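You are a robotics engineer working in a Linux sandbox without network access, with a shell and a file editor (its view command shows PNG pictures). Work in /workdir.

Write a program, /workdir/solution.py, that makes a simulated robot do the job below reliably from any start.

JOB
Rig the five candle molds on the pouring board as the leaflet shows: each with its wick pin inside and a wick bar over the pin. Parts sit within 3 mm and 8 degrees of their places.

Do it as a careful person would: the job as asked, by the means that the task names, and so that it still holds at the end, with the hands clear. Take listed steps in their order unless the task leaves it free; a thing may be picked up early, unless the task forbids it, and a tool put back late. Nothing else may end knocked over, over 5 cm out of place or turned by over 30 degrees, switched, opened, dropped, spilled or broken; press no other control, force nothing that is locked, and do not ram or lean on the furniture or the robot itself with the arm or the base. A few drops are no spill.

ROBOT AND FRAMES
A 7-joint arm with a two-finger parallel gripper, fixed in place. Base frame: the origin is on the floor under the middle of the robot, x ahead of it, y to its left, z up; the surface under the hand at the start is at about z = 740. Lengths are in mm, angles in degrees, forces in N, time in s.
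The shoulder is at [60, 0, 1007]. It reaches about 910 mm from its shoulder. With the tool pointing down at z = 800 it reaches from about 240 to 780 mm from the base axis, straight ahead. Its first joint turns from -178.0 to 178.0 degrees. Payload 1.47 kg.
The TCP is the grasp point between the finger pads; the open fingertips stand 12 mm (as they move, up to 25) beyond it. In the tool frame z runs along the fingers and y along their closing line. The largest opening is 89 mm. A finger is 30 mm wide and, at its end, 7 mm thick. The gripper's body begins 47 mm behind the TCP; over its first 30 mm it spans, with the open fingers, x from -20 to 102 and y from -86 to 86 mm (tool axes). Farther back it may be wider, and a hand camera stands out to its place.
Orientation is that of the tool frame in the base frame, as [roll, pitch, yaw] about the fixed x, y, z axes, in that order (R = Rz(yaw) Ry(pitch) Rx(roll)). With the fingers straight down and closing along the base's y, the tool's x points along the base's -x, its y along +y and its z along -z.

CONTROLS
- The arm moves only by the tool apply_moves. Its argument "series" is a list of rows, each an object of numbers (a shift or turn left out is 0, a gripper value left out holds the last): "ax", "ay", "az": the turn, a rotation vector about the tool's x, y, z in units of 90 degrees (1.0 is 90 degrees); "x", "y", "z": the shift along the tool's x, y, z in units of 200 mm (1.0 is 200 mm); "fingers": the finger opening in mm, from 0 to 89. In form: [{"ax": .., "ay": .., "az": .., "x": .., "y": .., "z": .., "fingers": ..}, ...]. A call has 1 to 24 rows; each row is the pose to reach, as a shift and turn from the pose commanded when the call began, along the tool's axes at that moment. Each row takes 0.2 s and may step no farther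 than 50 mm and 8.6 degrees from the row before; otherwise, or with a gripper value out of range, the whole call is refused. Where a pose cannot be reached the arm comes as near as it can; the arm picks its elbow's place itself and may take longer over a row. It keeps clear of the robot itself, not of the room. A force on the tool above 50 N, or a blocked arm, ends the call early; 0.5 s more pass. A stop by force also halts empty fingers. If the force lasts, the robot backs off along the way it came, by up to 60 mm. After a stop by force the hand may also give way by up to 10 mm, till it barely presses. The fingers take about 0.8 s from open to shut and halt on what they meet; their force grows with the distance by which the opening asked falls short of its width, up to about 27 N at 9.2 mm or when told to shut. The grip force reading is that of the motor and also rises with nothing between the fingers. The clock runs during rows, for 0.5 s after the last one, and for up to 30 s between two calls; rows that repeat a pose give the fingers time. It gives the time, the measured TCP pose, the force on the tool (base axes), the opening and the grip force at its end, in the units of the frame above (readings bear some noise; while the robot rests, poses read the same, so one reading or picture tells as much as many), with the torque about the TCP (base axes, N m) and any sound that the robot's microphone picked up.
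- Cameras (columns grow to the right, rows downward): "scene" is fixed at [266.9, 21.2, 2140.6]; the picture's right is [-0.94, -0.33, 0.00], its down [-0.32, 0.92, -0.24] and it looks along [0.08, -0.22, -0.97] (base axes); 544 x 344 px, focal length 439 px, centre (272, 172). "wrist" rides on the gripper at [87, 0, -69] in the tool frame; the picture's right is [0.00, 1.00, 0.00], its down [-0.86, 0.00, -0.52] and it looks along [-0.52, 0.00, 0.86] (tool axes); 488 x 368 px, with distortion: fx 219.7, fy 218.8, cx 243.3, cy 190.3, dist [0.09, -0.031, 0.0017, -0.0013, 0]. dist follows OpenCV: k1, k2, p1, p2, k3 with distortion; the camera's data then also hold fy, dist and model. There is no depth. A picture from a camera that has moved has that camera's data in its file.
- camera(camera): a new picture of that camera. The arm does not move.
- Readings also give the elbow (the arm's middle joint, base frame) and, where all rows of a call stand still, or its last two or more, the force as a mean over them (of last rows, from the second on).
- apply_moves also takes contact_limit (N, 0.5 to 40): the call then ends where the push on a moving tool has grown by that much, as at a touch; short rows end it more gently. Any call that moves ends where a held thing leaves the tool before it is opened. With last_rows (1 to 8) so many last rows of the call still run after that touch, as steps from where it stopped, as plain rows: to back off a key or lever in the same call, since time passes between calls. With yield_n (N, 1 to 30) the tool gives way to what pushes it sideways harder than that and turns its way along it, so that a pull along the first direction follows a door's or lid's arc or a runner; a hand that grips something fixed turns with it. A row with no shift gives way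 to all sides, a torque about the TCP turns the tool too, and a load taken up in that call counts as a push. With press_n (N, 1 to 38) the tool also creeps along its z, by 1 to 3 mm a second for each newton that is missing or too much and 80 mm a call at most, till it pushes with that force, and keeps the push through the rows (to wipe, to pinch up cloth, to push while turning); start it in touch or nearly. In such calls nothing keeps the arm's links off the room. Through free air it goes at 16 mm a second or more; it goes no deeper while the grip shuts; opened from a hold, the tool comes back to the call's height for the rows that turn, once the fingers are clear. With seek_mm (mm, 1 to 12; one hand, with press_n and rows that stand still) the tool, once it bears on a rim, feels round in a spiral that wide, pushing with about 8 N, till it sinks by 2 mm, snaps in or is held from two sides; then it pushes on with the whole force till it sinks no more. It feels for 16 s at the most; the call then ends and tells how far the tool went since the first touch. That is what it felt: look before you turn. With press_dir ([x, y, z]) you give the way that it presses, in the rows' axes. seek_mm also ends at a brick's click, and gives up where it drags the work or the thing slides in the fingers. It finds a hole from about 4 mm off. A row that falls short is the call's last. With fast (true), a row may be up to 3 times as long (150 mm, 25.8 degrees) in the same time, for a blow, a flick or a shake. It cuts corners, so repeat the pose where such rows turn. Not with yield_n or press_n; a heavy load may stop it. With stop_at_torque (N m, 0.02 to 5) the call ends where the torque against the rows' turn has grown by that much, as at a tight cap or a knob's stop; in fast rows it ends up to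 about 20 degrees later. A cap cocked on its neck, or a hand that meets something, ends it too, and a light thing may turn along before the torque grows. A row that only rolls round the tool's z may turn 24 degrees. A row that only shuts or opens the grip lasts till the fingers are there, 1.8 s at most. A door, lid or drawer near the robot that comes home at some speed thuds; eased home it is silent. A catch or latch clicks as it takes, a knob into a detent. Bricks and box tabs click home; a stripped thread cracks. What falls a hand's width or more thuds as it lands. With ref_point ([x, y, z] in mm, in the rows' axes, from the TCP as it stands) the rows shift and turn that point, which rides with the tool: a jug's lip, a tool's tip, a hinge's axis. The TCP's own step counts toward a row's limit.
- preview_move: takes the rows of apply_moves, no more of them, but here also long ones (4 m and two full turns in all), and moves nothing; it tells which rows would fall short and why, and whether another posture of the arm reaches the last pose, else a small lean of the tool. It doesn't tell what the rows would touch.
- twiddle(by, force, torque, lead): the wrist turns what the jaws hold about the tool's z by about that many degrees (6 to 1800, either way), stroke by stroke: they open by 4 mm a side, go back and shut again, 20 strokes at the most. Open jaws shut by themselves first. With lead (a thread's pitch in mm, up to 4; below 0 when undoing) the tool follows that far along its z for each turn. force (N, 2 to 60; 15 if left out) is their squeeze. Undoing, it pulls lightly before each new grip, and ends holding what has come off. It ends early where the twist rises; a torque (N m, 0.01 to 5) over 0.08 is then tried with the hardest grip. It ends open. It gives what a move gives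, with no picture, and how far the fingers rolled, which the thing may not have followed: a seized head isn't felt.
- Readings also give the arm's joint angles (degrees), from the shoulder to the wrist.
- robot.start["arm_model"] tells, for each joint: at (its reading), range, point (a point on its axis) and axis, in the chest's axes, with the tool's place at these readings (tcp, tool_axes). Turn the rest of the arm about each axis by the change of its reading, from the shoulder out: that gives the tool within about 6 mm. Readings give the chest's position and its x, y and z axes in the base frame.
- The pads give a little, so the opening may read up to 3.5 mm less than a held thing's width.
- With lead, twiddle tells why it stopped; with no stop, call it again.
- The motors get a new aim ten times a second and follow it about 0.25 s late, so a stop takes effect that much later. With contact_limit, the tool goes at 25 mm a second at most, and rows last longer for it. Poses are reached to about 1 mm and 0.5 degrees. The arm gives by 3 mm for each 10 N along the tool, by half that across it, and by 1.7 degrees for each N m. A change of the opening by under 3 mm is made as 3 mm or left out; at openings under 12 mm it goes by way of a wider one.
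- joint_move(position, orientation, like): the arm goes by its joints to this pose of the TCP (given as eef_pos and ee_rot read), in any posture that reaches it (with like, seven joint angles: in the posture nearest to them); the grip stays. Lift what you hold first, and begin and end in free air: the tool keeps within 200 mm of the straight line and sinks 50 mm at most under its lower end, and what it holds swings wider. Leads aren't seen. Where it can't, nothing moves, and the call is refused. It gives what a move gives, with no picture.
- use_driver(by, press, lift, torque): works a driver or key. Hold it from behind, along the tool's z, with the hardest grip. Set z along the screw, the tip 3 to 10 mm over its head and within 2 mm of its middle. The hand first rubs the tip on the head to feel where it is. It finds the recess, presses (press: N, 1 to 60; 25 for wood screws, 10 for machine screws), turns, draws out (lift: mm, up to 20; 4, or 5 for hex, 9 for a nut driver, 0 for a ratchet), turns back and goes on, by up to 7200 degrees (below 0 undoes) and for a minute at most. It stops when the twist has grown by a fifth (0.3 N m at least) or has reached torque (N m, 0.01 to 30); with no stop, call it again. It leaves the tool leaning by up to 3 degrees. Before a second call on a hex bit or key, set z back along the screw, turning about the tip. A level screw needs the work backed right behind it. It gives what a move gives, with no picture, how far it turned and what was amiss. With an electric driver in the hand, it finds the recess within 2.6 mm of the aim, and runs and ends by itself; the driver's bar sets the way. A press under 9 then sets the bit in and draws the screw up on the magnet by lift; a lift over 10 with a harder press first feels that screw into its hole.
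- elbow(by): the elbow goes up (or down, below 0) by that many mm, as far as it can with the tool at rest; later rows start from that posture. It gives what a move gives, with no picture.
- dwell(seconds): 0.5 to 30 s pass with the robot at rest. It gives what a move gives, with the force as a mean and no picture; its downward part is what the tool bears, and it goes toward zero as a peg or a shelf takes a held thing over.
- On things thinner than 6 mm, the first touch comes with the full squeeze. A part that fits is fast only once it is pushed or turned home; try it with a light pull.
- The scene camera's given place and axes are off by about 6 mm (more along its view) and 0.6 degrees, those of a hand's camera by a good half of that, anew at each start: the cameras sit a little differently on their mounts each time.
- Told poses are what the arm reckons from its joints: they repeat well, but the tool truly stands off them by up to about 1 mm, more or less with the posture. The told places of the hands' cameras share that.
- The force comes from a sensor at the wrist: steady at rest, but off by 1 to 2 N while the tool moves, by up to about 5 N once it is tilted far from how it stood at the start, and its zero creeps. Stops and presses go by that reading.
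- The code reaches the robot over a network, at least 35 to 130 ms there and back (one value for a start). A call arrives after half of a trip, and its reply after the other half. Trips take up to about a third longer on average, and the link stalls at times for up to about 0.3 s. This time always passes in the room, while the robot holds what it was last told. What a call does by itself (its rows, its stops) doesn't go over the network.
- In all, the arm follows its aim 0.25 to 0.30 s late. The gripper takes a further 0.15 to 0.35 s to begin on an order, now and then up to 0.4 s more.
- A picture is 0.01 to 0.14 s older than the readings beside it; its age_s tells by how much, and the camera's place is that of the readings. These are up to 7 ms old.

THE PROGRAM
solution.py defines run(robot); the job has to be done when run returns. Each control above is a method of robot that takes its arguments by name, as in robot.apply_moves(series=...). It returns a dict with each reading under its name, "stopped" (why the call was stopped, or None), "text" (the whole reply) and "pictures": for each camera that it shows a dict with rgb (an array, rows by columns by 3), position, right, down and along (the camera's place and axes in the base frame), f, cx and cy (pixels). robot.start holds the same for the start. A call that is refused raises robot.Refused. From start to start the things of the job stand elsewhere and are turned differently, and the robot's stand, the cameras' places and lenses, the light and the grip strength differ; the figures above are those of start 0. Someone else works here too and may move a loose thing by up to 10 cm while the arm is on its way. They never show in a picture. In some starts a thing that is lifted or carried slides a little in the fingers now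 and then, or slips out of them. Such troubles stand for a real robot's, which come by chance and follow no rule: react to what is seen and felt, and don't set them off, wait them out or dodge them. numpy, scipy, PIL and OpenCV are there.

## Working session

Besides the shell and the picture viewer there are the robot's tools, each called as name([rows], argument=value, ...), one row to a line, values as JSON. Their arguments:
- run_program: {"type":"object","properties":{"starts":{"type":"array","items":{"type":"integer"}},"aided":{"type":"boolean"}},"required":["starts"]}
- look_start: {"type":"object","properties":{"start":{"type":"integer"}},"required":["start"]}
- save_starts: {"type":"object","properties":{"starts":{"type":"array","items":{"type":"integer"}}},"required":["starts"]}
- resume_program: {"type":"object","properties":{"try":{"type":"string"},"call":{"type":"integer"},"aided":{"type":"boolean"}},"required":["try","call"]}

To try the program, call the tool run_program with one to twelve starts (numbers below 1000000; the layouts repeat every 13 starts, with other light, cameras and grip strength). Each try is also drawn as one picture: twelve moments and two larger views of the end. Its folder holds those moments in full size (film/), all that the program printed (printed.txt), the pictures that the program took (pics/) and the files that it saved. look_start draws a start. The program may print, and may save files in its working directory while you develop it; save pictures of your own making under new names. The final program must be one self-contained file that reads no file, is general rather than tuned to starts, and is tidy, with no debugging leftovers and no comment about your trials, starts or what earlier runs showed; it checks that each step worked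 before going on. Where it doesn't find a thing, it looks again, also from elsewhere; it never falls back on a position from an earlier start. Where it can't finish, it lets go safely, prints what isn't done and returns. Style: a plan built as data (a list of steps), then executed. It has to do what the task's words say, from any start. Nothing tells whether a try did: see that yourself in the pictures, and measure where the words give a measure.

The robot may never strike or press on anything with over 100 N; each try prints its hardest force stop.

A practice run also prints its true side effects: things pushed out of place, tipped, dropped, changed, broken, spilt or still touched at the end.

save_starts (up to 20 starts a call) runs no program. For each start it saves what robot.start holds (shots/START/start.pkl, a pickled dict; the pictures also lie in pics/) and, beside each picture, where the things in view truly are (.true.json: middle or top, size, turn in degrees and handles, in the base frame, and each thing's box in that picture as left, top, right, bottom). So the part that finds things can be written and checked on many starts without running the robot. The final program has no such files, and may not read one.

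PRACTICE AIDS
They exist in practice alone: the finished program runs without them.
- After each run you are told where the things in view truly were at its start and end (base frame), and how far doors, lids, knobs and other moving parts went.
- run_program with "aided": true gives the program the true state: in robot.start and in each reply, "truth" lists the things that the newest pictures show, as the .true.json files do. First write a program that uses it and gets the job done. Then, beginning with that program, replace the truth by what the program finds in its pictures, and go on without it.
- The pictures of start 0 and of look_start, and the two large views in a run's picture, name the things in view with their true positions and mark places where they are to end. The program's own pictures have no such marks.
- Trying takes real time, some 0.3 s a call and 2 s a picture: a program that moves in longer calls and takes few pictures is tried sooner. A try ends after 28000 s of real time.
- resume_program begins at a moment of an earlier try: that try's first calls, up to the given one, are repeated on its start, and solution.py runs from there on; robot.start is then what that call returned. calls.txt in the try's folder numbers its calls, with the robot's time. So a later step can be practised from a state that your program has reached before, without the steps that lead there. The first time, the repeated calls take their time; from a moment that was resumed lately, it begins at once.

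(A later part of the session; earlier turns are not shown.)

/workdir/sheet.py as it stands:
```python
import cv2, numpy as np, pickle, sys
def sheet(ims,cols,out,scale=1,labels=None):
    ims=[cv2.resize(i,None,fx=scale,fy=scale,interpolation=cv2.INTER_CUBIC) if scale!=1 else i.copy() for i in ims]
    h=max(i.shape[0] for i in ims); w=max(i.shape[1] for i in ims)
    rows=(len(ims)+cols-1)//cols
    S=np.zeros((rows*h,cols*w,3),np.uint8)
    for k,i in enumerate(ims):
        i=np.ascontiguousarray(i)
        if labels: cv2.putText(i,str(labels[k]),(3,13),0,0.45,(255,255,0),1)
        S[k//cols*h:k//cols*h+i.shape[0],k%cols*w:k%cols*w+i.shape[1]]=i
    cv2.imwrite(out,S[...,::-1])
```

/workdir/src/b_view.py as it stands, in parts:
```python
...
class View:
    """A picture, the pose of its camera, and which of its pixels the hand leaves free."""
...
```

run_program(starts=[0,1,2,3,4,5,6,7,8,9,10,11], aided=true)

```text
start 0: the program ran to its end; ended at 40 s after 27 calls; force stops 0; side effects: none; picture: runs/005_start0/film.png
truly, at the start (base frame, mm): wick pin middle [302.0, -351.0, 784.0], turned 156.0 degrees; wick pin middle [226.0, -712.0, 784.0], turned -151.0 degrees; wick pin middle [250.0, -446.0, 784.0], turned 103.0 degrees; wick pin middle [425.0, -625.0, 784.0], turned -65.0 degrees; wick pin middle [130.0, -446.0, 784.0], turned 8.0 degrees; hexagonal mold middle [352.0, -445.0, 772.0], turned -174.0 degrees; round mold middle [591.0, -22.0, 772.0], turned 112.0 degrees; diamond mold middle [672.0, -200.0, 772.0], turned -128.0 degrees; oval mold middle [710.0, -311.0, 772.0], turned -93.0 degrees; square mold middle [328.0, -127.0, 772.0], turned 90.0 degrees; wick bar middle [425.0, -341.0, 746.0], turned -51.0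 degrees; wick bar middle [528.0, -181.0, 746.0], turned 123.0 degrees; wick bar middle [217.0, -580.0, 746.0], turned 69.0 degrees; wick bar middle [352.0, -249.0, 746.0], turned 140.0 degrees; wick bar middle [79.0, -501.0, 746.0], turned -11.0 degrees
truly, at the end (base frame, mm): wick pin middle [302.0, -351.0, 784.0], turned 156.0 degrees; wick pin middle [226.0, -712.0, 784.0], turned -151.0 degrees; wick pin middle [250.0, -446.0, 784.0], turned 103.0 degrees; wick pin middle [425.0, -625.0, 784.0], turned -65.0 degrees; wick pin middle [130.0, -446.0, 784.0], turned 8.0 degrees; hexagonal mold middle [352.0, -445.0, 772.0], turned -174.0 degrees; round mold middle [591.0, -22.0, 772.0], turned 112.0 degrees; diamond mold middle [672.0, -200.0, 772.0], turned -128.0 degrees; oval mold middle [710.0, -311.0, 772.0], turned -93.0 degrees; square mold middle [328.0, -127.0, 772.0], turned 90.0 degrees; wick bar middle [425.0, -341.0, 746.0], turned -51.0 degrees; wick bar middle [528.0, -181.0, 746.0], turned 123.0 degrees; wick bar middle [217.0, -580.0, 746.0], turned 69.0 degrees; wick bar middle [352.0, -249.0, 746.0], turned 140.0 degrees; wick bar middle [79.0, -501.0, 746.0], turned -11.0 degrees
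-90 0 [ 0.13 -0.29 -0.97] [-38.9, 27.7, -8.9, 88.5, 4.5, 64.1, 88.2] [103.  64.  91.] [196.9, -120.8, 1242.0] [ 186. -131. 1243.]
-90 -25 [ 0.66 -0.42 -0.75] [-58.1, 33.3, -3.7, 82.9, 27.7, 72.5, 64.9] [87. 72. 66.] [164.9, -175.9, 1223.0] [ 160. -179. 1223.]
0 0 [-0.4  -0.21  0.23] [-49.5, 26.2, 3.3, 90.7, -1.5, 63.5, 0.9] [109.  63.   0.] [177.0, -131.9, 1247.2] [ 181. -129. 1247.]
0 25 [-0.78 -0.07  0.7 ] [-49.9, 4.2, 3.1, 134.9, -0.9, 15.7, 0.7] [284.  16.   0.] [109.0, -53.9, 1295.0] [ 110.  -54. 1296.]
90 0 [0.27 0.51 0.33] [-59.1, 28.4, 14.6, 88.3, -7.4, 64.2, -86.1] [102.  64.  91.] [166.0, -151.0, 1239.9] [ 183. -135. 1242.]
90 25 [-0.24 -0.03 -0.93] [-76.3, 35.7, 19.8, 82.8, 13.5, 69.2, -108.3] [ 84.  72. 115.] [126.9, -201.0, 1215.9] [ 158. -184. 1220.]
board 0.9 0.98 [0.86 0.94 0.85 0.91 0.9  0.94 0.93] [ 469.3 -442.   740.1] 44.1 [ 4.5 -1.8 -2.9] 0.23

start 1: the program ran to its end; ended at 42 s after 27 calls; force stops 0; side effects: none; picture: runs/005_start1/film.png
truly, at the start (base frame, mm): wick pin middle [269.0, -319.0, 784.0], turned -162.0 degrees; wick pin middle [386.0, -685.0, 784.0], turned 167.0 degrees; wick pin middle [399.0, -281.0, 784.0], turned 93.0 degrees; wick pin middle [251.0, -447.0, 784.0], turned 84.0 degrees; wick pin middle [308.0, -464.0, 784.0], turned -91.0 degrees; hexagonal mold middle [579.0, -53.0, 772.0], turned 170.0 degrees; round mold middle [740.0, -241.0, 772.0], turned 111.0 degrees; diamond mold middle [713.0, -143.0, 772.0], turned 131.0 degrees; oval mold middle [546.0, -502.0, 772.0], turned 12.0 degrees; square mold middle [504.0, -157.0, 772.0], turned 26.0 degrees; wick bar middle [210.0, -543.0, 746.0], turned 48.0 degrees; wick bar middle [348.0, -352.0, 746.0], turned -155.0 degrees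; wick bar middle [602.0, -436.0, 746.0], turned -36.0 degrees; wick bar middle [376.0, -772.0, 746.0], turned 144.0 degrees; wick bar middle [221.0, -627.0, 746.0], turned -71.0 degrees
truly, at the end (base frame, mm): wick pin middle [269.0, -319.0, 784.0], turned -162.0 degrees; wick pin middle [386.0, -685.0, 784.0], turned 167.0 degrees; wick pin middle [399.0, -281.0, 784.0], turned 93.0 degrees; wick pin middle [251.0, -447.0, 784.0], turned 84.0 degrees; wick pin middle [308.0, -464.0, 784.0], turned -91.0 degrees; hexagonal mold middle [579.0, -53.0, 772.0], turned 170.0 degrees; round mold middle [740.0, -241.0, 772.0], turned 111.0 degrees; diamond mold middle [713.0, -143.0, 772.0], turned 131.0 degrees; oval mold middle [546.0, -502.0, 772.0], turned 12.0 degrees; square mold middle [504.0, -157.0, 772.0], turned 26.0 degrees; wick bar middle [210.0, -543.0, 746.0], turned 48.0 degrees; wick bar middle [348.0, -352.0, 746.0], turned -155.0 degrees; wick bar middle [602.0, -436.0, 746.0], turned -36.0 degrees; wick bar middle [376.0, -772.0, 746.0], turned 144.0 degrees; wick bar middle [221.0, -627.0, 746.0], turned -71.0 degrees
board 0.98 0.98 [0.8  0.91 0.87 0.86 0.83 0.91 0.92] [ 468.8 -441.1  739.7] 45.0 [ 0.3  2.8 -0.6] 0.21

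start 2: the program ran to its end; ended at 41 s after 27 calls; force stops 0; side effects: none; picture: runs/005_start2/film.png
truly, at the start (base frame, mm): wick pin middle [348.0, -371.0, 784.0], turned 96.0 degrees; wick pin middle [263.0, -315.0, 784.0], turned 171.0 degrees; wick pin middle [295.0, -466.0, 784.0], turned -128.0 degrees; wick pin middle [271.0, -567.0, 784.0], turned 103.0 degrees; wick pin middle [411.0, -660.0, 784.0], turned 109.0 degrees; hexagonal mold middle [724.0, -197.0, 772.0], turned -109.0 degrees; round mold middle [831.0, -151.0, 772.0], turned -85.0 degrees; diamond mold middle [531.0, 14.0, 772.0], turned -156.0 degrees; oval mold middle [583.0, -122.0, 772.0], turned -149.0 degrees; square mold middle [699.0, -334.0, 772.0], turned 85.0 degrees; wick bar middle [603.0, -453.0, 746.0], turned 80.0 degrees; wick bar middle [259.0, -231.0, 746.0], turned 90.0 degrees; wick bar middle [141.0, -422.0, 746.0], turned 96.0 degrees; wick bar middle [460.0, -178.0, 746.0], turned -36.0 degrees; wick bar middle [166.0, -616.0, 746.0], turned -111.0 degrees
truly, at the end (base frame, mm): wick pin middle [348.0, -371.0, 784.0], turned 96.0 degrees; wick pin middle [263.0, -315.0, 784.0], turned 171.0 degrees; wick pin middle [295.0, -466.0, 784.0], turned -128.0 degrees; wick pin middle [271.0, -567.0, 784.0], turned 103.0 degrees; wick pin middle [411.0, -660.0, 784.0], turned 109.0 degrees; hexagonal mold middle [724.0, -197.0, 772.0], turned -109.0 degrees; round mold middle [831.0, -151.0, 772.0], turned -85.0 degrees; diamond mold middle [531.0, 14.0, 772.0], turned -156.0 degrees; oval mold middle [583.0, -122.0, 772.0], turned -149.0 degrees; square mold middle [699.0, -334.0, 772.0], turned 85.0 degrees; wick bar middle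 [603.0, -453.0, 746.0], turned 80.0 degrees; wick bar middle [259.0, -231.0, 746.0], turned 90.0 degrees; wick bar middle [141.0, -422.0, 746.0], turned 96.0 degrees; wick bar middle [460.0, -178.0, 746.0], turned -36.0 degrees; wick bar middle [166.0, -616.0, 746.0], turned -111.0 degrees
board 0.97 0.98 [0.85 0.46 0.19 0.86 0.77 0.96 0.94] [ 504.6 -405.2  739.6] 45.0 [-0.8 -0.7 -6.1] 0.23

start 3: the program ran to its end; ended at 42 s after 27 calls; force stops 0; side effects: none; picture: runs/005_start3/film.png
truly, at the start (base frame, mm): wick pin middle [199.0, -406.0, 784.0], turned -1.0 degrees; wick pin middle [165.0, -496.0, 784.0], turned 180.0 degrees; wick pin middle [273.0, -616.0, 784.0], turned -18.0 degrees; wick pin middle [435.0, -618.0, 784.0], turned 111.0 degrees; wick pin middle [128.0, -662.0, 784.0], turned 19.0 degrees; hexagonal mold middle [524.0, -137.0, 772.0], turned 152.0 degrees; round mold middle [752.0, -342.0, 772.0], turned -73.0 degrees; diamond mold middle [675.0, -143.0, 772.0], turned 10.0 degrees; oval mold middle [604.0, -207.0, 772.0], turned 141.0 degrees; square mold middle [408.0, -177.0, 772.0], turned 95.0 degrees; wick bar middle [449.0, -259.0, 746.0], turned -87.0 degrees; wick bar middle [402.0, -343.0, 746.0], turned -153.0 degrees; wick bar middle [279.0, -435.0, 746.0], turned -176.0 degrees; wick bar middle [251.0, -334.0, 746.0], turned 50.0 degrees; wick bar middle [533.0, -508.0, 746.0], turned 132.0 degrees
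truly, at the end (base frame, mm): wick pin middle [199.0, -406.0, 784.0], turned -1.0 degrees; wick pin middle [165.0, -496.0, 784.0], turned 180.0 degrees; wick pin middle [273.0, -616.0, 784.0], turned -18.0 degrees; wick pin middle [435.0, -618.0, 784.0], turned 111.0 degrees; wick pin middle [128.0, -662.0, 784.0], turned 19.0 degrees; hexagonal mold middle [524.0, -137.0, 772.0], turned 152.0 degrees; round mold middle [752.0, -342.0, 772.0], turned -73.0 degrees; diamond mold middle [675.0, -143.0, 772.0], turned 10.0 degrees; oval mold middle [604.0, -207.0, 772.0], turned 141.0 degrees; square mold middle [408.0, -177.0, 772.0], turned 95.0 degrees; wick bar middle [449.0, -259.0, 746.0], turned -87.0 degrees; wick bar middle [402.0, -343.0, 746.0], turned -153.0 degrees; wick bar middle [279.0, -435.0, 746.0], turned -176.0 degrees; wick bar middle [251.0, -334.0, 746.0], turned 50.0 degrees; wick bar middle [533.0, -508.0, 746.0], turned 132.0 degrees
board 0.94 0.96 [0.65 0.76 0.29 0.73 0.74 0.86 0.72] [ 468.8 -441.2  738.9] 44.7 [ 3.4 -2.2  8.3] 0.3

start 4: the program ran to its end; ended at 42 s after 27 calls; force stops 0; side effects: none; picture: runs/005_start4/film.png
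truly, at the start (base frame, mm): wick pin middle [838.0, -363.0, 784.0], turned -50.0 degrees; wick pin middle [502.0, -118.0, 784.0], turned -109.0 degrees; wick pin middle [616.0, -419.0, 784.0], turned 3.0 degrees; wick pin middle [434.0, -166.0, 784.0], turned -174.0 degrees; wick pin middle [447.0, -236.0, 784.0], turned -6.0 degrees; hexagonal mold middle [430.0, -68.0, 772.0], turned 10.0 degrees; round mold middle [795.0, 298.0, 772.0], turned -140.0 degrees; diamond mold middle [495.0, 186.0, 772.0], turned 176.0 degrees; oval mold middle [755.0, 102.0, 772.0], turned -98.0 degrees; square mold middle [740.0, -21.0, 772.0], turned -94.0 degrees; wick bar middle [569.0, -2.0, 746.0], turned -65.0 degrees; wick bar middle [510.0, -255.0, 746.0], turned 141.0 degrees; wick bar middle [447.0, -352.0, 746.0], turned 64.0 degrees; wick bar middle [515.0, 5.0, 746.0], turned -76.0 degrees; wick bar middle [752.0, -223.0, 746.0], turned -102.0 degrees
truly, at the end (base frame, mm): wick pin middle [838.0, -363.0, 784.0], turned -50.0 degrees; wick pin middle [502.0, -118.0, 784.0], turned -109.0 degrees; wick pin middle [616.0, -419.0, 784.0], turned 3.0 degrees; wick pin middle [434.0, -166.0, 784.0], turned -174.0 degrees; wick pin middle [447.0, -236.0, 784.0], turned -6.0 degrees; hexagonal mold middle [430.0, -68.0, 772.0], turned 10.0 degrees; round mold middle [795.0, 298.0, 772.0], turned -140.0 degrees; diamond mold middle [495.0, 186.0, 772.0], turned 176.0 degrees; oval mold middle [755.0, 102.0, 772.0], turned -98.0 degrees; square mold middle [740.0, -21.0, 772.0], turned -94.0 degrees; wick bar middle [569.0, -2.0, 746.0], turned -65.0 degrees; wick bar middle [510.0, -255.0, 746.0], turned 141.0 degrees; wick bar middle [447.0, -352.0, 746.0], turned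 64.0 degrees; wick bar middle [515.0, 5.0, 746.0], turned -76.0 degrees; wick bar middle [752.0, -223.0, 746.0], turned -102.0 degrees
board 0.95 0.97 [0.63 0.76 0.69 0.73 0.68 0.82 0.73] [643.9 -30.7 740.1] 89.7 [ 1.3  0.4 -2.2] 0.29

start 5: the program ran to its end; ended at 40 s after 27 calls; force stops 0; side effects: none; picture: runs/005_start5/film.png
truly, at the start (base frame, mm): wick pin middle [411.0, -768.0, 784.0], turned -44.0 degrees; wick pin middle [229.0, -403.0, 784.0], turned 92.0 degrees; wick pin middle [321.0, -461.0, 784.0], turned 154.0 degrees; wick pin middle [148.0, -660.0, 784.0], turned -53.0 degrees; wick pin middle [311.0, -682.0, 784.0], turned -138.0 degrees; hexagonal mold middle [581.0, -472.0, 772.0], turned -56.0 degrees; round mold middle [400.0, -353.0, 772.0], turned -101.0 degrees; diamond mold middle [657.0, -114.0, 772.0], turned -178.0 degrees; oval mold middle [501.0, -225.0, 772.0], turned -28.0 degrees; square mold middle [317.0, -191.0, 772.0], turned 50.0 degrees; wick bar middle [505.0, -542.0, 746.0], turned -103.0 degrees; wick bar middle [62.0, -554.0, 746.0], turned 27.0 degrees; wick bar middle [292.0, -308.0, 746.0], turned 24.0 degrees; wick bar middle [260.0, -487.0, 746.0], turned -24.0 degrees; wick bar middle [168.0, -409.0, 746.0], turned 139.0 degrees
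truly, at the end (base frame, mm): wick pin middle [411.0, -768.0, 784.0], turned -44.0 degrees; wick pin middle [229.0, -403.0, 784.0], turned 92.0 degrees; wick pin middle [321.0, -461.0, 784.0], turned 154.0 degrees; wick pin middle [148.0, -660.0, 784.0], turned -53.0 degrees; wick pin middle [311.0, -682.0, 784.0], turned -138.0 degrees; hexagonal mold middle [581.0, -472.0, 772.0], turned -56.0 degrees; round mold middle [400.0, -353.0, 772.0], turned -101.0 degrees; diamond mold middle [657.0, -114.0, 772.0], turned -178.0 degrees; oval mold middle [501.0, -225.0, 772.0], turned -28.0 degrees; square mold middle [317.0, -191.0, 772.0], turned 50.0 degrees; wick bar middle [505.0, -542.0, 746.0], turned -103.0 degrees; wick bar middle [62.0, -554.0, 746.0], turned 27.0 degrees; wick bar middle [292.0, -308.0, 746.0], turned 24.0 degrees; wick bar middle [260.0, -487.0, 746.0], turned -24.0 degrees; wick bar middle [168.0, -409.0, 746.0], turned 139.0 degrees
board 0.98 0.97 [0.71 0.8  0.73 0.79 0.81 0.88 0.84] [ 469.7 -440.5  739.4] 44.9 [ 2.1 -0.6  8. ] 0.28

start 6: the program ran to its end; ended at 40 s after 27 calls; force stops 0; side effects: none; picture: runs/005_start6/film.png
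truly, at the start (base frame, mm): wick pin middle [335.0, -637.0, 784.0], turned 60.0 degrees; wick pin middle [250.0, -616.0, 784.0], turned -43.0 degrees; wick pin middle [150.0, -457.0, 784.0], turned -59.0 degrees; wick pin middle [218.0, -564.0, 784.0], turned 126.0 degrees; wick pin middle [225.0, -464.0, 784.0], turned 21.0 degrees; hexagonal mold middle [517.0, -265.0, 772.0], turned -5.0 degrees; round mold middle [718.0, -70.0, 772.0], turned -87.0 degrees; diamond mold middle [744.0, -241.0, 772.0], turned 60.0 degrees; oval mold middle [649.0, -403.0, 772.0], turned 105.0 degrees; square mold middle [340.0, -421.0, 772.0], turned -63.0 degrees; wick bar middle [498.0, -173.0, 746.0], turned -166.0 degrees; wick bar middle [360.0, -239.0, 746.0], turned -135.0 degrees; wick bar middle [545.0, -505.0, 746.0], turned -123.0 degrees; wick bar middle [314.0, -325.0, 746.0], turned -73.0 degrees; wick bar middle [395.0, -295.0, 746.0], turned -13.0 degrees
truly, at the end (base frame, mm): wick pin middle [335.0, -637.0, 784.0], turned 60.0 degrees; wick pin middle [250.0, -616.0, 784.0], turned -43.0 degrees; wick pin middle [150.0, -457.0, 784.0], turned -59.0 degrees; wick pin middle [218.0, -564.0, 784.0], turned 126.0 degrees; wick pin middle [225.0, -464.0, 784.0], turned 21.0 degrees; hexagonal mold middle [517.0, -265.0, 772.0], turned -5.0 degrees; round mold middle [718.0, -70.0, 772.0], turned -87.0 degrees; diamond mold middle [744.0, -241.0, 772.0], turned 60.0 degrees; oval mold middle [649.0, -403.0, 772.0], turned 105.0 degrees; square mold middle [340.0, -421.0, 772.0], turned -63.0 degrees; wick bar middle [498.0, -173.0, 746.0], turned -166.0 degrees; wick bar middle [360.0, -239.0, 746.0], turned -135.0 degrees; wick bar middle [545.0, -505.0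, 746.0], turned -123.0 degrees; wick bar middle [314.0, -325.0, 746.0], turned -73.0 degrees; wick bar middle [395.0, -295.0, 746.0], turned -13.0 degrees
board 0.97 0.97 [0.76 0.87 0.76 0.87 0.83 0.89 0.86] [ 505.  -406.1  741.5] 44.9 [-0.4  1.6  3. ] 0.26

start 7: the program ran to its end; ended at 40 s after 27 calls; force stops 0; side effects: none; picture: runs/005_start7/film.png
truly, at the start (base frame, mm): wick pin middle [237.0, -677.0, 784.0], turned -148.0 degrees; wick pin middle [314.0, -725.0, 784.0], turned -24.0 degrees; wick pin middle [443.0, -573.0, 784.0], turned -137.0 degrees; wick pin middle [198.0, -611.0, 784.0], turned 10.0 degrees; wick pin middle [162.0, -377.0, 784.0], turned -141.0 degrees; hexagonal mold middle [716.0, -261.0, 772.0], turned -107.0 degrees; round mold middle [763.0, -431.0, 772.0], turned 170.0 degrees; diamond mold middle [501.0, -77.0, 772.0], turned -149.0 degrees; oval mold middle [569.0, -237.0, 772.0], turned -98.0 degrees; square mold middle [405.0, -217.0, 772.0], turned -45.0 degrees; wick bar middle [560.0, -492.0, 746.0], turned -36.0 degrees; wick bar middle [380.0, -337.0, 746.0], turned 112.0 degrees; wick bar middle [228.0, -313.0, 746.0], turned -4.0 degrees; wick bar middle [188.0, -513.0, 746.0], turned -137.0 degrees; wick bar middle [254.0, -406.0, 746.0], turned -149.0 degrees; leaflet middle [610.0, -652.0, 873.0], turned -135.0 degrees
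truly, at the end (base frame, mm): wick pin middle [237.0, -677.0, 784.0], turned -148.0 degrees; wick pin middle [314.0, -725.0, 784.0], turned -24.0 degrees; wick pin middle [443.0, -573.0, 784.0], turned -137.0 degrees; wick pin middle [198.0, -611.0, 784.0], turned 10.0 degrees; wick pin middle [162.0, -377.0, 784.0], turned -141.0 degrees; hexagonal mold middle [716.0, -261.0, 772.0], turned -107.0 degrees; round mold middle [763.0, -431.0, 772.0], turned 170.0 degrees; diamond mold middle [501.0, -77.0, 772.0], turned -149.0 degrees; oval mold middle [569.0, -237.0, 772.0], turned -98.0 degrees; square mold middle [405.0, -217.0, 772.0], turned -45.0 degrees; wick bar middle [560.0, -492.0, 746.0], turned -36.0 degrees; wick bar middle [380.0, -337.0, 746.0], turned 112.0 degrees; wick bar middle [228.0, -313.0, 746.0], turned -4.0 degrees; wick bar middle [188.0, -513.0, 746.0], turned -137.0 degrees; wick bar middle [254.0, -406.0, 746.0], turned -149.0 degrees
board 0.56 0.98 [0.74 0.8  0.72 0.8  0.78 0.88 0.81] [ 435.1 -476.2  740.1] 44.7 [ 0.3  3.7 -0.6] 0.27

start 8: the program ran to its end; ended at 40 s after 27 calls; force stops 0; side effects: none; picture: runs/005_start8/film.png
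truly, at the start (base frame, mm): wick pin middle [759.0, -267.0, 784.0], turned 141.0 degrees; wick pin middle [462.0, -189.0, 784.0], turned -178.0 degrees; wick pin middle [637.0, -304.0, 784.0], turned -149.0 degrees; wick pin middle [532.0, -252.0, 784.0], turned -162.0 degrees; wick pin middle [444.0, -28.0, 784.0], turned -15.0 degrees; hexagonal mold middle [736.0, 220.0, 772.0], turned 64.0 degrees; round mold middle [538.0, 153.0, 772.0], turned 94.0 degrees; diamond mold middle [650.0, 299.0, 772.0], turned 94.0 degrees; oval mold middle [397.0, 90.0, 772.0], turned 145.0 degrees; square mold middle [744.0, -64.0, 772.0], turned -116.0 degrees; wick bar middle [465.0, 216.0, 746.0], turned 28.0 degrees; wick bar middle [518.0, 45.0, 746.0], turned 143.0 degrees; wick bar middle [743.0, -168.0, 746.0], turned 64.0 degrees; wick bar middle [775.0, -388.0, 746.0], turned -57.0 degrees; wick bar middle [555.0, -110.0, 746.0], turned 95.0 degrees
truly, at the end (base frame, mm): wick pin middle [759.0, -267.0, 784.0], turned 141.0 degrees; wick pin middle [462.0, -189.0, 784.0], turned -178.0 degrees; wick pin middle [637.0, -304.0, 784.0], turned -149.0 degrees; wick pin middle [532.0, -252.0, 784.0], turned -162.0 degrees; wick pin middle [444.0, -28.0, 784.0], turned -15.0 degrees; hexagonal mold middle [736.0, 220.0, 772.0], turned 64.0 degrees; round mold middle [538.0, 153.0, 772.0], turned 94.0 degrees; diamond mold middle [650.0, 299.0, 772.0], turned 94.0 degrees; oval mold middle [397.0, 90.0, 772.0], turned 145.0 degrees; square mold middle [744.0, -64.0, 772.0], turned -116.0 degrees; wick bar middle [465.0, 216.0, 746.0], turned 28.0 degrees; wick bar middle [518.0, 45.0, 746.0], turned 143.0 degrees; wick bar middle [743.0, -168.0, 746.0], turned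 64.0 degrees; wick bar middle [775.0, -388.0, 746.0], turned -57.0 degrees; wick bar middle [555.0, -110.0, 746.0], turned 95.0 degrees
board 0.96 0.98 [0.79 0.91 0.84 0.9  0.88 0.97 0.91] [644.1 -30.  740.6] 89.7 [-1.8  0.  -8.4] 0.24

start 9: the program ran to its end; ended at 42 s after 27 calls; force stops 0; side effects: none; picture: runs/005_start9/film.png
truly, at the start (base frame, mm): wick pin middle [363.0, -706.0, 784.0], turned 119.0 degrees; wick pin middle [346.0, -371.0, 784.0], turned 125.0 degrees; wick pin middle [143.0, -591.0, 784.0], turned -17.0 degrees; wick pin middle [389.0, -610.0, 784.0], turned 129.0 degrees; wick pin middle [400.0, -296.0, 784.0], turned 93.0 degrees; hexagonal mold middle [572.0, -484.0, 772.0], turned 124.0 degrees; round mold middle [718.0, -323.0, 772.0], turned 92.0 degrees; diamond mold middle [879.0, -190.0, 772.0], turned -151.0 degrees; oval mold middle [454.0, -343.0, 772.0], turned 179.0 degrees; square mold middle [316.0, -303.0, 772.0], turned 65.0 degrees; wick bar middle [470.0, -123.0, 746.0], turned -164.0 degrees; wick bar middle [532.0, -156.0, 746.0], turned 89.0 degrees; wick bar middle [211.0, -510.0, 746.0], turned -4.0 degrees; wick bar middle [218.0, -349.0, 746.0], turned -34.0 degrees; wick bar middle [269.0, -447.0, 746.0], turned -33.0 degrees
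truly, at the end (base frame, mm): wick pin middle [363.0, -706.0, 784.0], turned 119.0 degrees; wick pin middle [346.0, -371.0, 784.0], turned 125.0 degrees; wick pin middle [143.0, -591.0, 784.0], turned -17.0 degrees; wick pin middle [389.0, -610.0, 784.0], turned 129.0 degrees; wick pin middle [400.0, -296.0, 784.0], turned 93.0 degrees; hexagonal mold middle [572.0, -484.0, 772.0], turned 124.0 degrees; round mold middle [718.0, -323.0, 772.0], turned 92.0 degrees; diamond mold middle [879.0, -190.0, 772.0], turned -151.0 degrees; oval mold middle [454.0, -343.0, 772.0], turned 179.0 degrees; square mold middle [316.0, -303.0, 772.0], turned 65.0 degrees; wick bar middle [470.0, -123.0, 746.0], turned -164.0 degrees; wick bar middle [532.0, -156.0, 746.0], turned 89.0 degrees; wick bar middle [211.0, -510.0, 746.0], turned -4.0 degrees; wick bar middle [218.0, -349.0, 746.0], turned -34.0 degrees; wick bar middle [269.0, -447.0, 746.0], turned -33.0 degrees
board 0.98 0.98 [0.88 0.93 0.85 0.92 0.93 0.95 0.93] [ 540.4 -370.9  739.6] 44.3 [1.8 0.7 2.9] 0.22

start 10: the program ran to its end; ended at 44 s after 27 calls; force stops 0; side effects: none; picture: runs/005_start10/film.png
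truly, at the start (base frame, mm): wick pin middle [617.0, 105.0, 784.0], turned 148.0 degrees; wick pin middle [633.0, -300.0, 784.0], turned 65.0 degrees; wick pin middle [511.0, -210.0, 784.0], turned 139.0 degrees; wick pin middle [598.0, -405.0, 784.0], turned 152.0 degrees; wick pin middle [783.0, -221.0, 784.0], turned -178.0 degrees; hexagonal mold middle [488.0, 158.0, 772.0], turned -53.0 degrees; round mold middle [597.0, 410.0, 772.0], turned -21.0 degrees; diamond mold middle [507.0, 344.0, 772.0], turned -45.0 degrees; oval mold middle [783.0, 261.0, 772.0], turned 126.0 degrees; square mold middle [524.0, 66.0, 772.0], turned -88.0 degrees; wick bar middle [561.0, -26.0, 746.0], turned -19.0 degrees; wick bar middle [570.0, -110.0, 746.0], turned -107.0 degrees; wick bar middle [563.0, -228.0, 746.0], turned -74.0 degrees; wick bar middle [452.0, -18.0, 746.0], turned 73.0 degrees; wick bar middle [790.0, 4.0, 746.0], turned 106.0 degrees
truly, at the end (base frame, mm): wick pin middle [617.0, 105.0, 784.0], turned 148.0 degrees; wick pin middle [633.0, -300.0, 784.0], turned 65.0 degrees; wick pin middle [511.0, -210.0, 784.0], turned 139.0 degrees; wick pin middle [598.0, -405.0, 784.0], turned 152.0 degrees; wick pin middle [783.0, -221.0, 784.0], turned -178.0 degrees; hexagonal mold middle [488.0, 158.0, 772.0], turned -53.0 degrees; round mold middle [597.0, 410.0, 772.0], turned -21.0 degrees; diamond mold middle [507.0, 344.0, 772.0], turned -45.0 degrees; oval mold middle [783.0, 261.0, 772.0], turned 126.0 degrees; square mold middle [524.0, 66.0, 772.0], turned -88.0 degrees; wick bar middle [561.0, -26.0, 746.0], turned -19.0 degrees; wick bar middle [570.0, -110.0, 746.0], turned -107.0 degrees; wick bar middle [563.0, -228.0, 746.0], turned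 -74.0 degrees; wick bar middle [452.0, -18.0, 746.0], turned 73.0 degrees; wick bar middle [790.0, 4.0, 746.0], turned 106.0 degrees
board 0.95 0.97 [0.79 0.86 0.74 0.81 0.84 0.87 0.86] [694.2  20.2 740.4] 89.9 [0.1 2.6 4.4] 0.27

start 11: the program ran to its end; ended at 40 s after 27 calls; force stops 0; side effects: none; picture: runs/005_start11/film.png
truly, at the start (base frame, mm): wick pin middle [617.0, -215.0, 784.0], turned -46.0 degrees; wick pin middle [688.0, -352.0, 784.0], turned 63.0 degrees; wick pin middle [811.0, -242.0, 784.0], turned 146.0 degrees; wick pin middle [371.0, -117.0, 784.0], turned 20.0 degrees; wick pin middle [544.0, 90.0, 784.0], turned 179.0 degrees; hexagonal mold middle [501.0, 449.0, 772.0], turned 50.0 degrees; round mold middle [523.0, 224.0, 772.0], turned -82.0 degrees; diamond mold middle [426.0, 232.0, 772.0], turned 165.0 degrees; oval mold middle [485.0, 5.0, 772.0], turned 16.0 degrees; square mold middle [746.0, 248.0, 772.0], turned 49.0 degrees; wick bar middle [742.0, -28.0, 746.0], turned -175.0 degrees; wick bar middle [513.0, -135.0, 746.0], turned 58.0 degrees; wick bar middle [494.0, -327.0, 746.0], turned -176.0 degrees; wick bar middle [683.0, -247.0, 746.0], turned 117.0 degrees; wick bar middle [754.0, 99.0, 746.0], turned 61.0 degrees
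truly, at the end (base frame, mm): wick pin middle [617.0, -215.0, 784.0], turned -46.0 degrees; wick pin middle [688.0, -352.0, 784.0], turned 63.0 degrees; wick pin middle [811.0, -242.0, 784.0], turned 146.0 degrees; wick pin middle [371.0, -117.0, 784.0], turned 20.0 degrees; wick pin middle [544.0, 90.0, 784.0], turned 179.0 degrees; hexagonal mold middle [501.0, 449.0, 772.0], turned 50.0 degrees; round mold middle [523.0, 224.0, 772.0], turned -82.0 degrees; diamond mold middle [426.0, 232.0, 772.0], turned 165.0 degrees; oval mold middle [485.0, 5.0, 772.0], turned 16.0 degrees; square mold middle [746.0, 248.0, 772.0], turned 49.0 degrees; wick bar middle [742.0, -28.0, 746.0], turned -175.0 degrees; wick bar middle [513.0, -135.0, 746.0], turned 58.0 degrees; wick bar middle [494.0, -327.0, 746.0], turned -176.0 degrees; wick bar middle [683.0, -247.0, 746.0], turned 117.0 degrees; wick bar middle [754.0, 99.0, 746.0], turned 61.0 degrees
board 0.96 0.98 [0.71 0.83 0.73 0.83 0.8  0.83 0.83] [644.   69.3 740.1] 90.2 [-0.4  2.4  4. ] 0.26
```

```bash
cd /workdir; python3 -c "
from sheet import *; from lib import *
ims=[]
for s in (3,5):
    D=pickle.load(open(f'runs/005_start{s}/log.pkl','rb'))
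    for e in D['log'][7:]:
        v=View(e['pic'],D['mount'],e['tool'],e['opening']); im=e['pic']['rgb'].copy()
        c,_=cv2.findContours(v.free.astype(np.uint8),cv2.RETR_LIST,cv2.CHAIN_APPROX_NONE); cv2.drawContours(im,c,-1,(0,255,255)); ims.append(im)
sheet(ims,3,'v/a.png')
"
```

```text
(no output)
```

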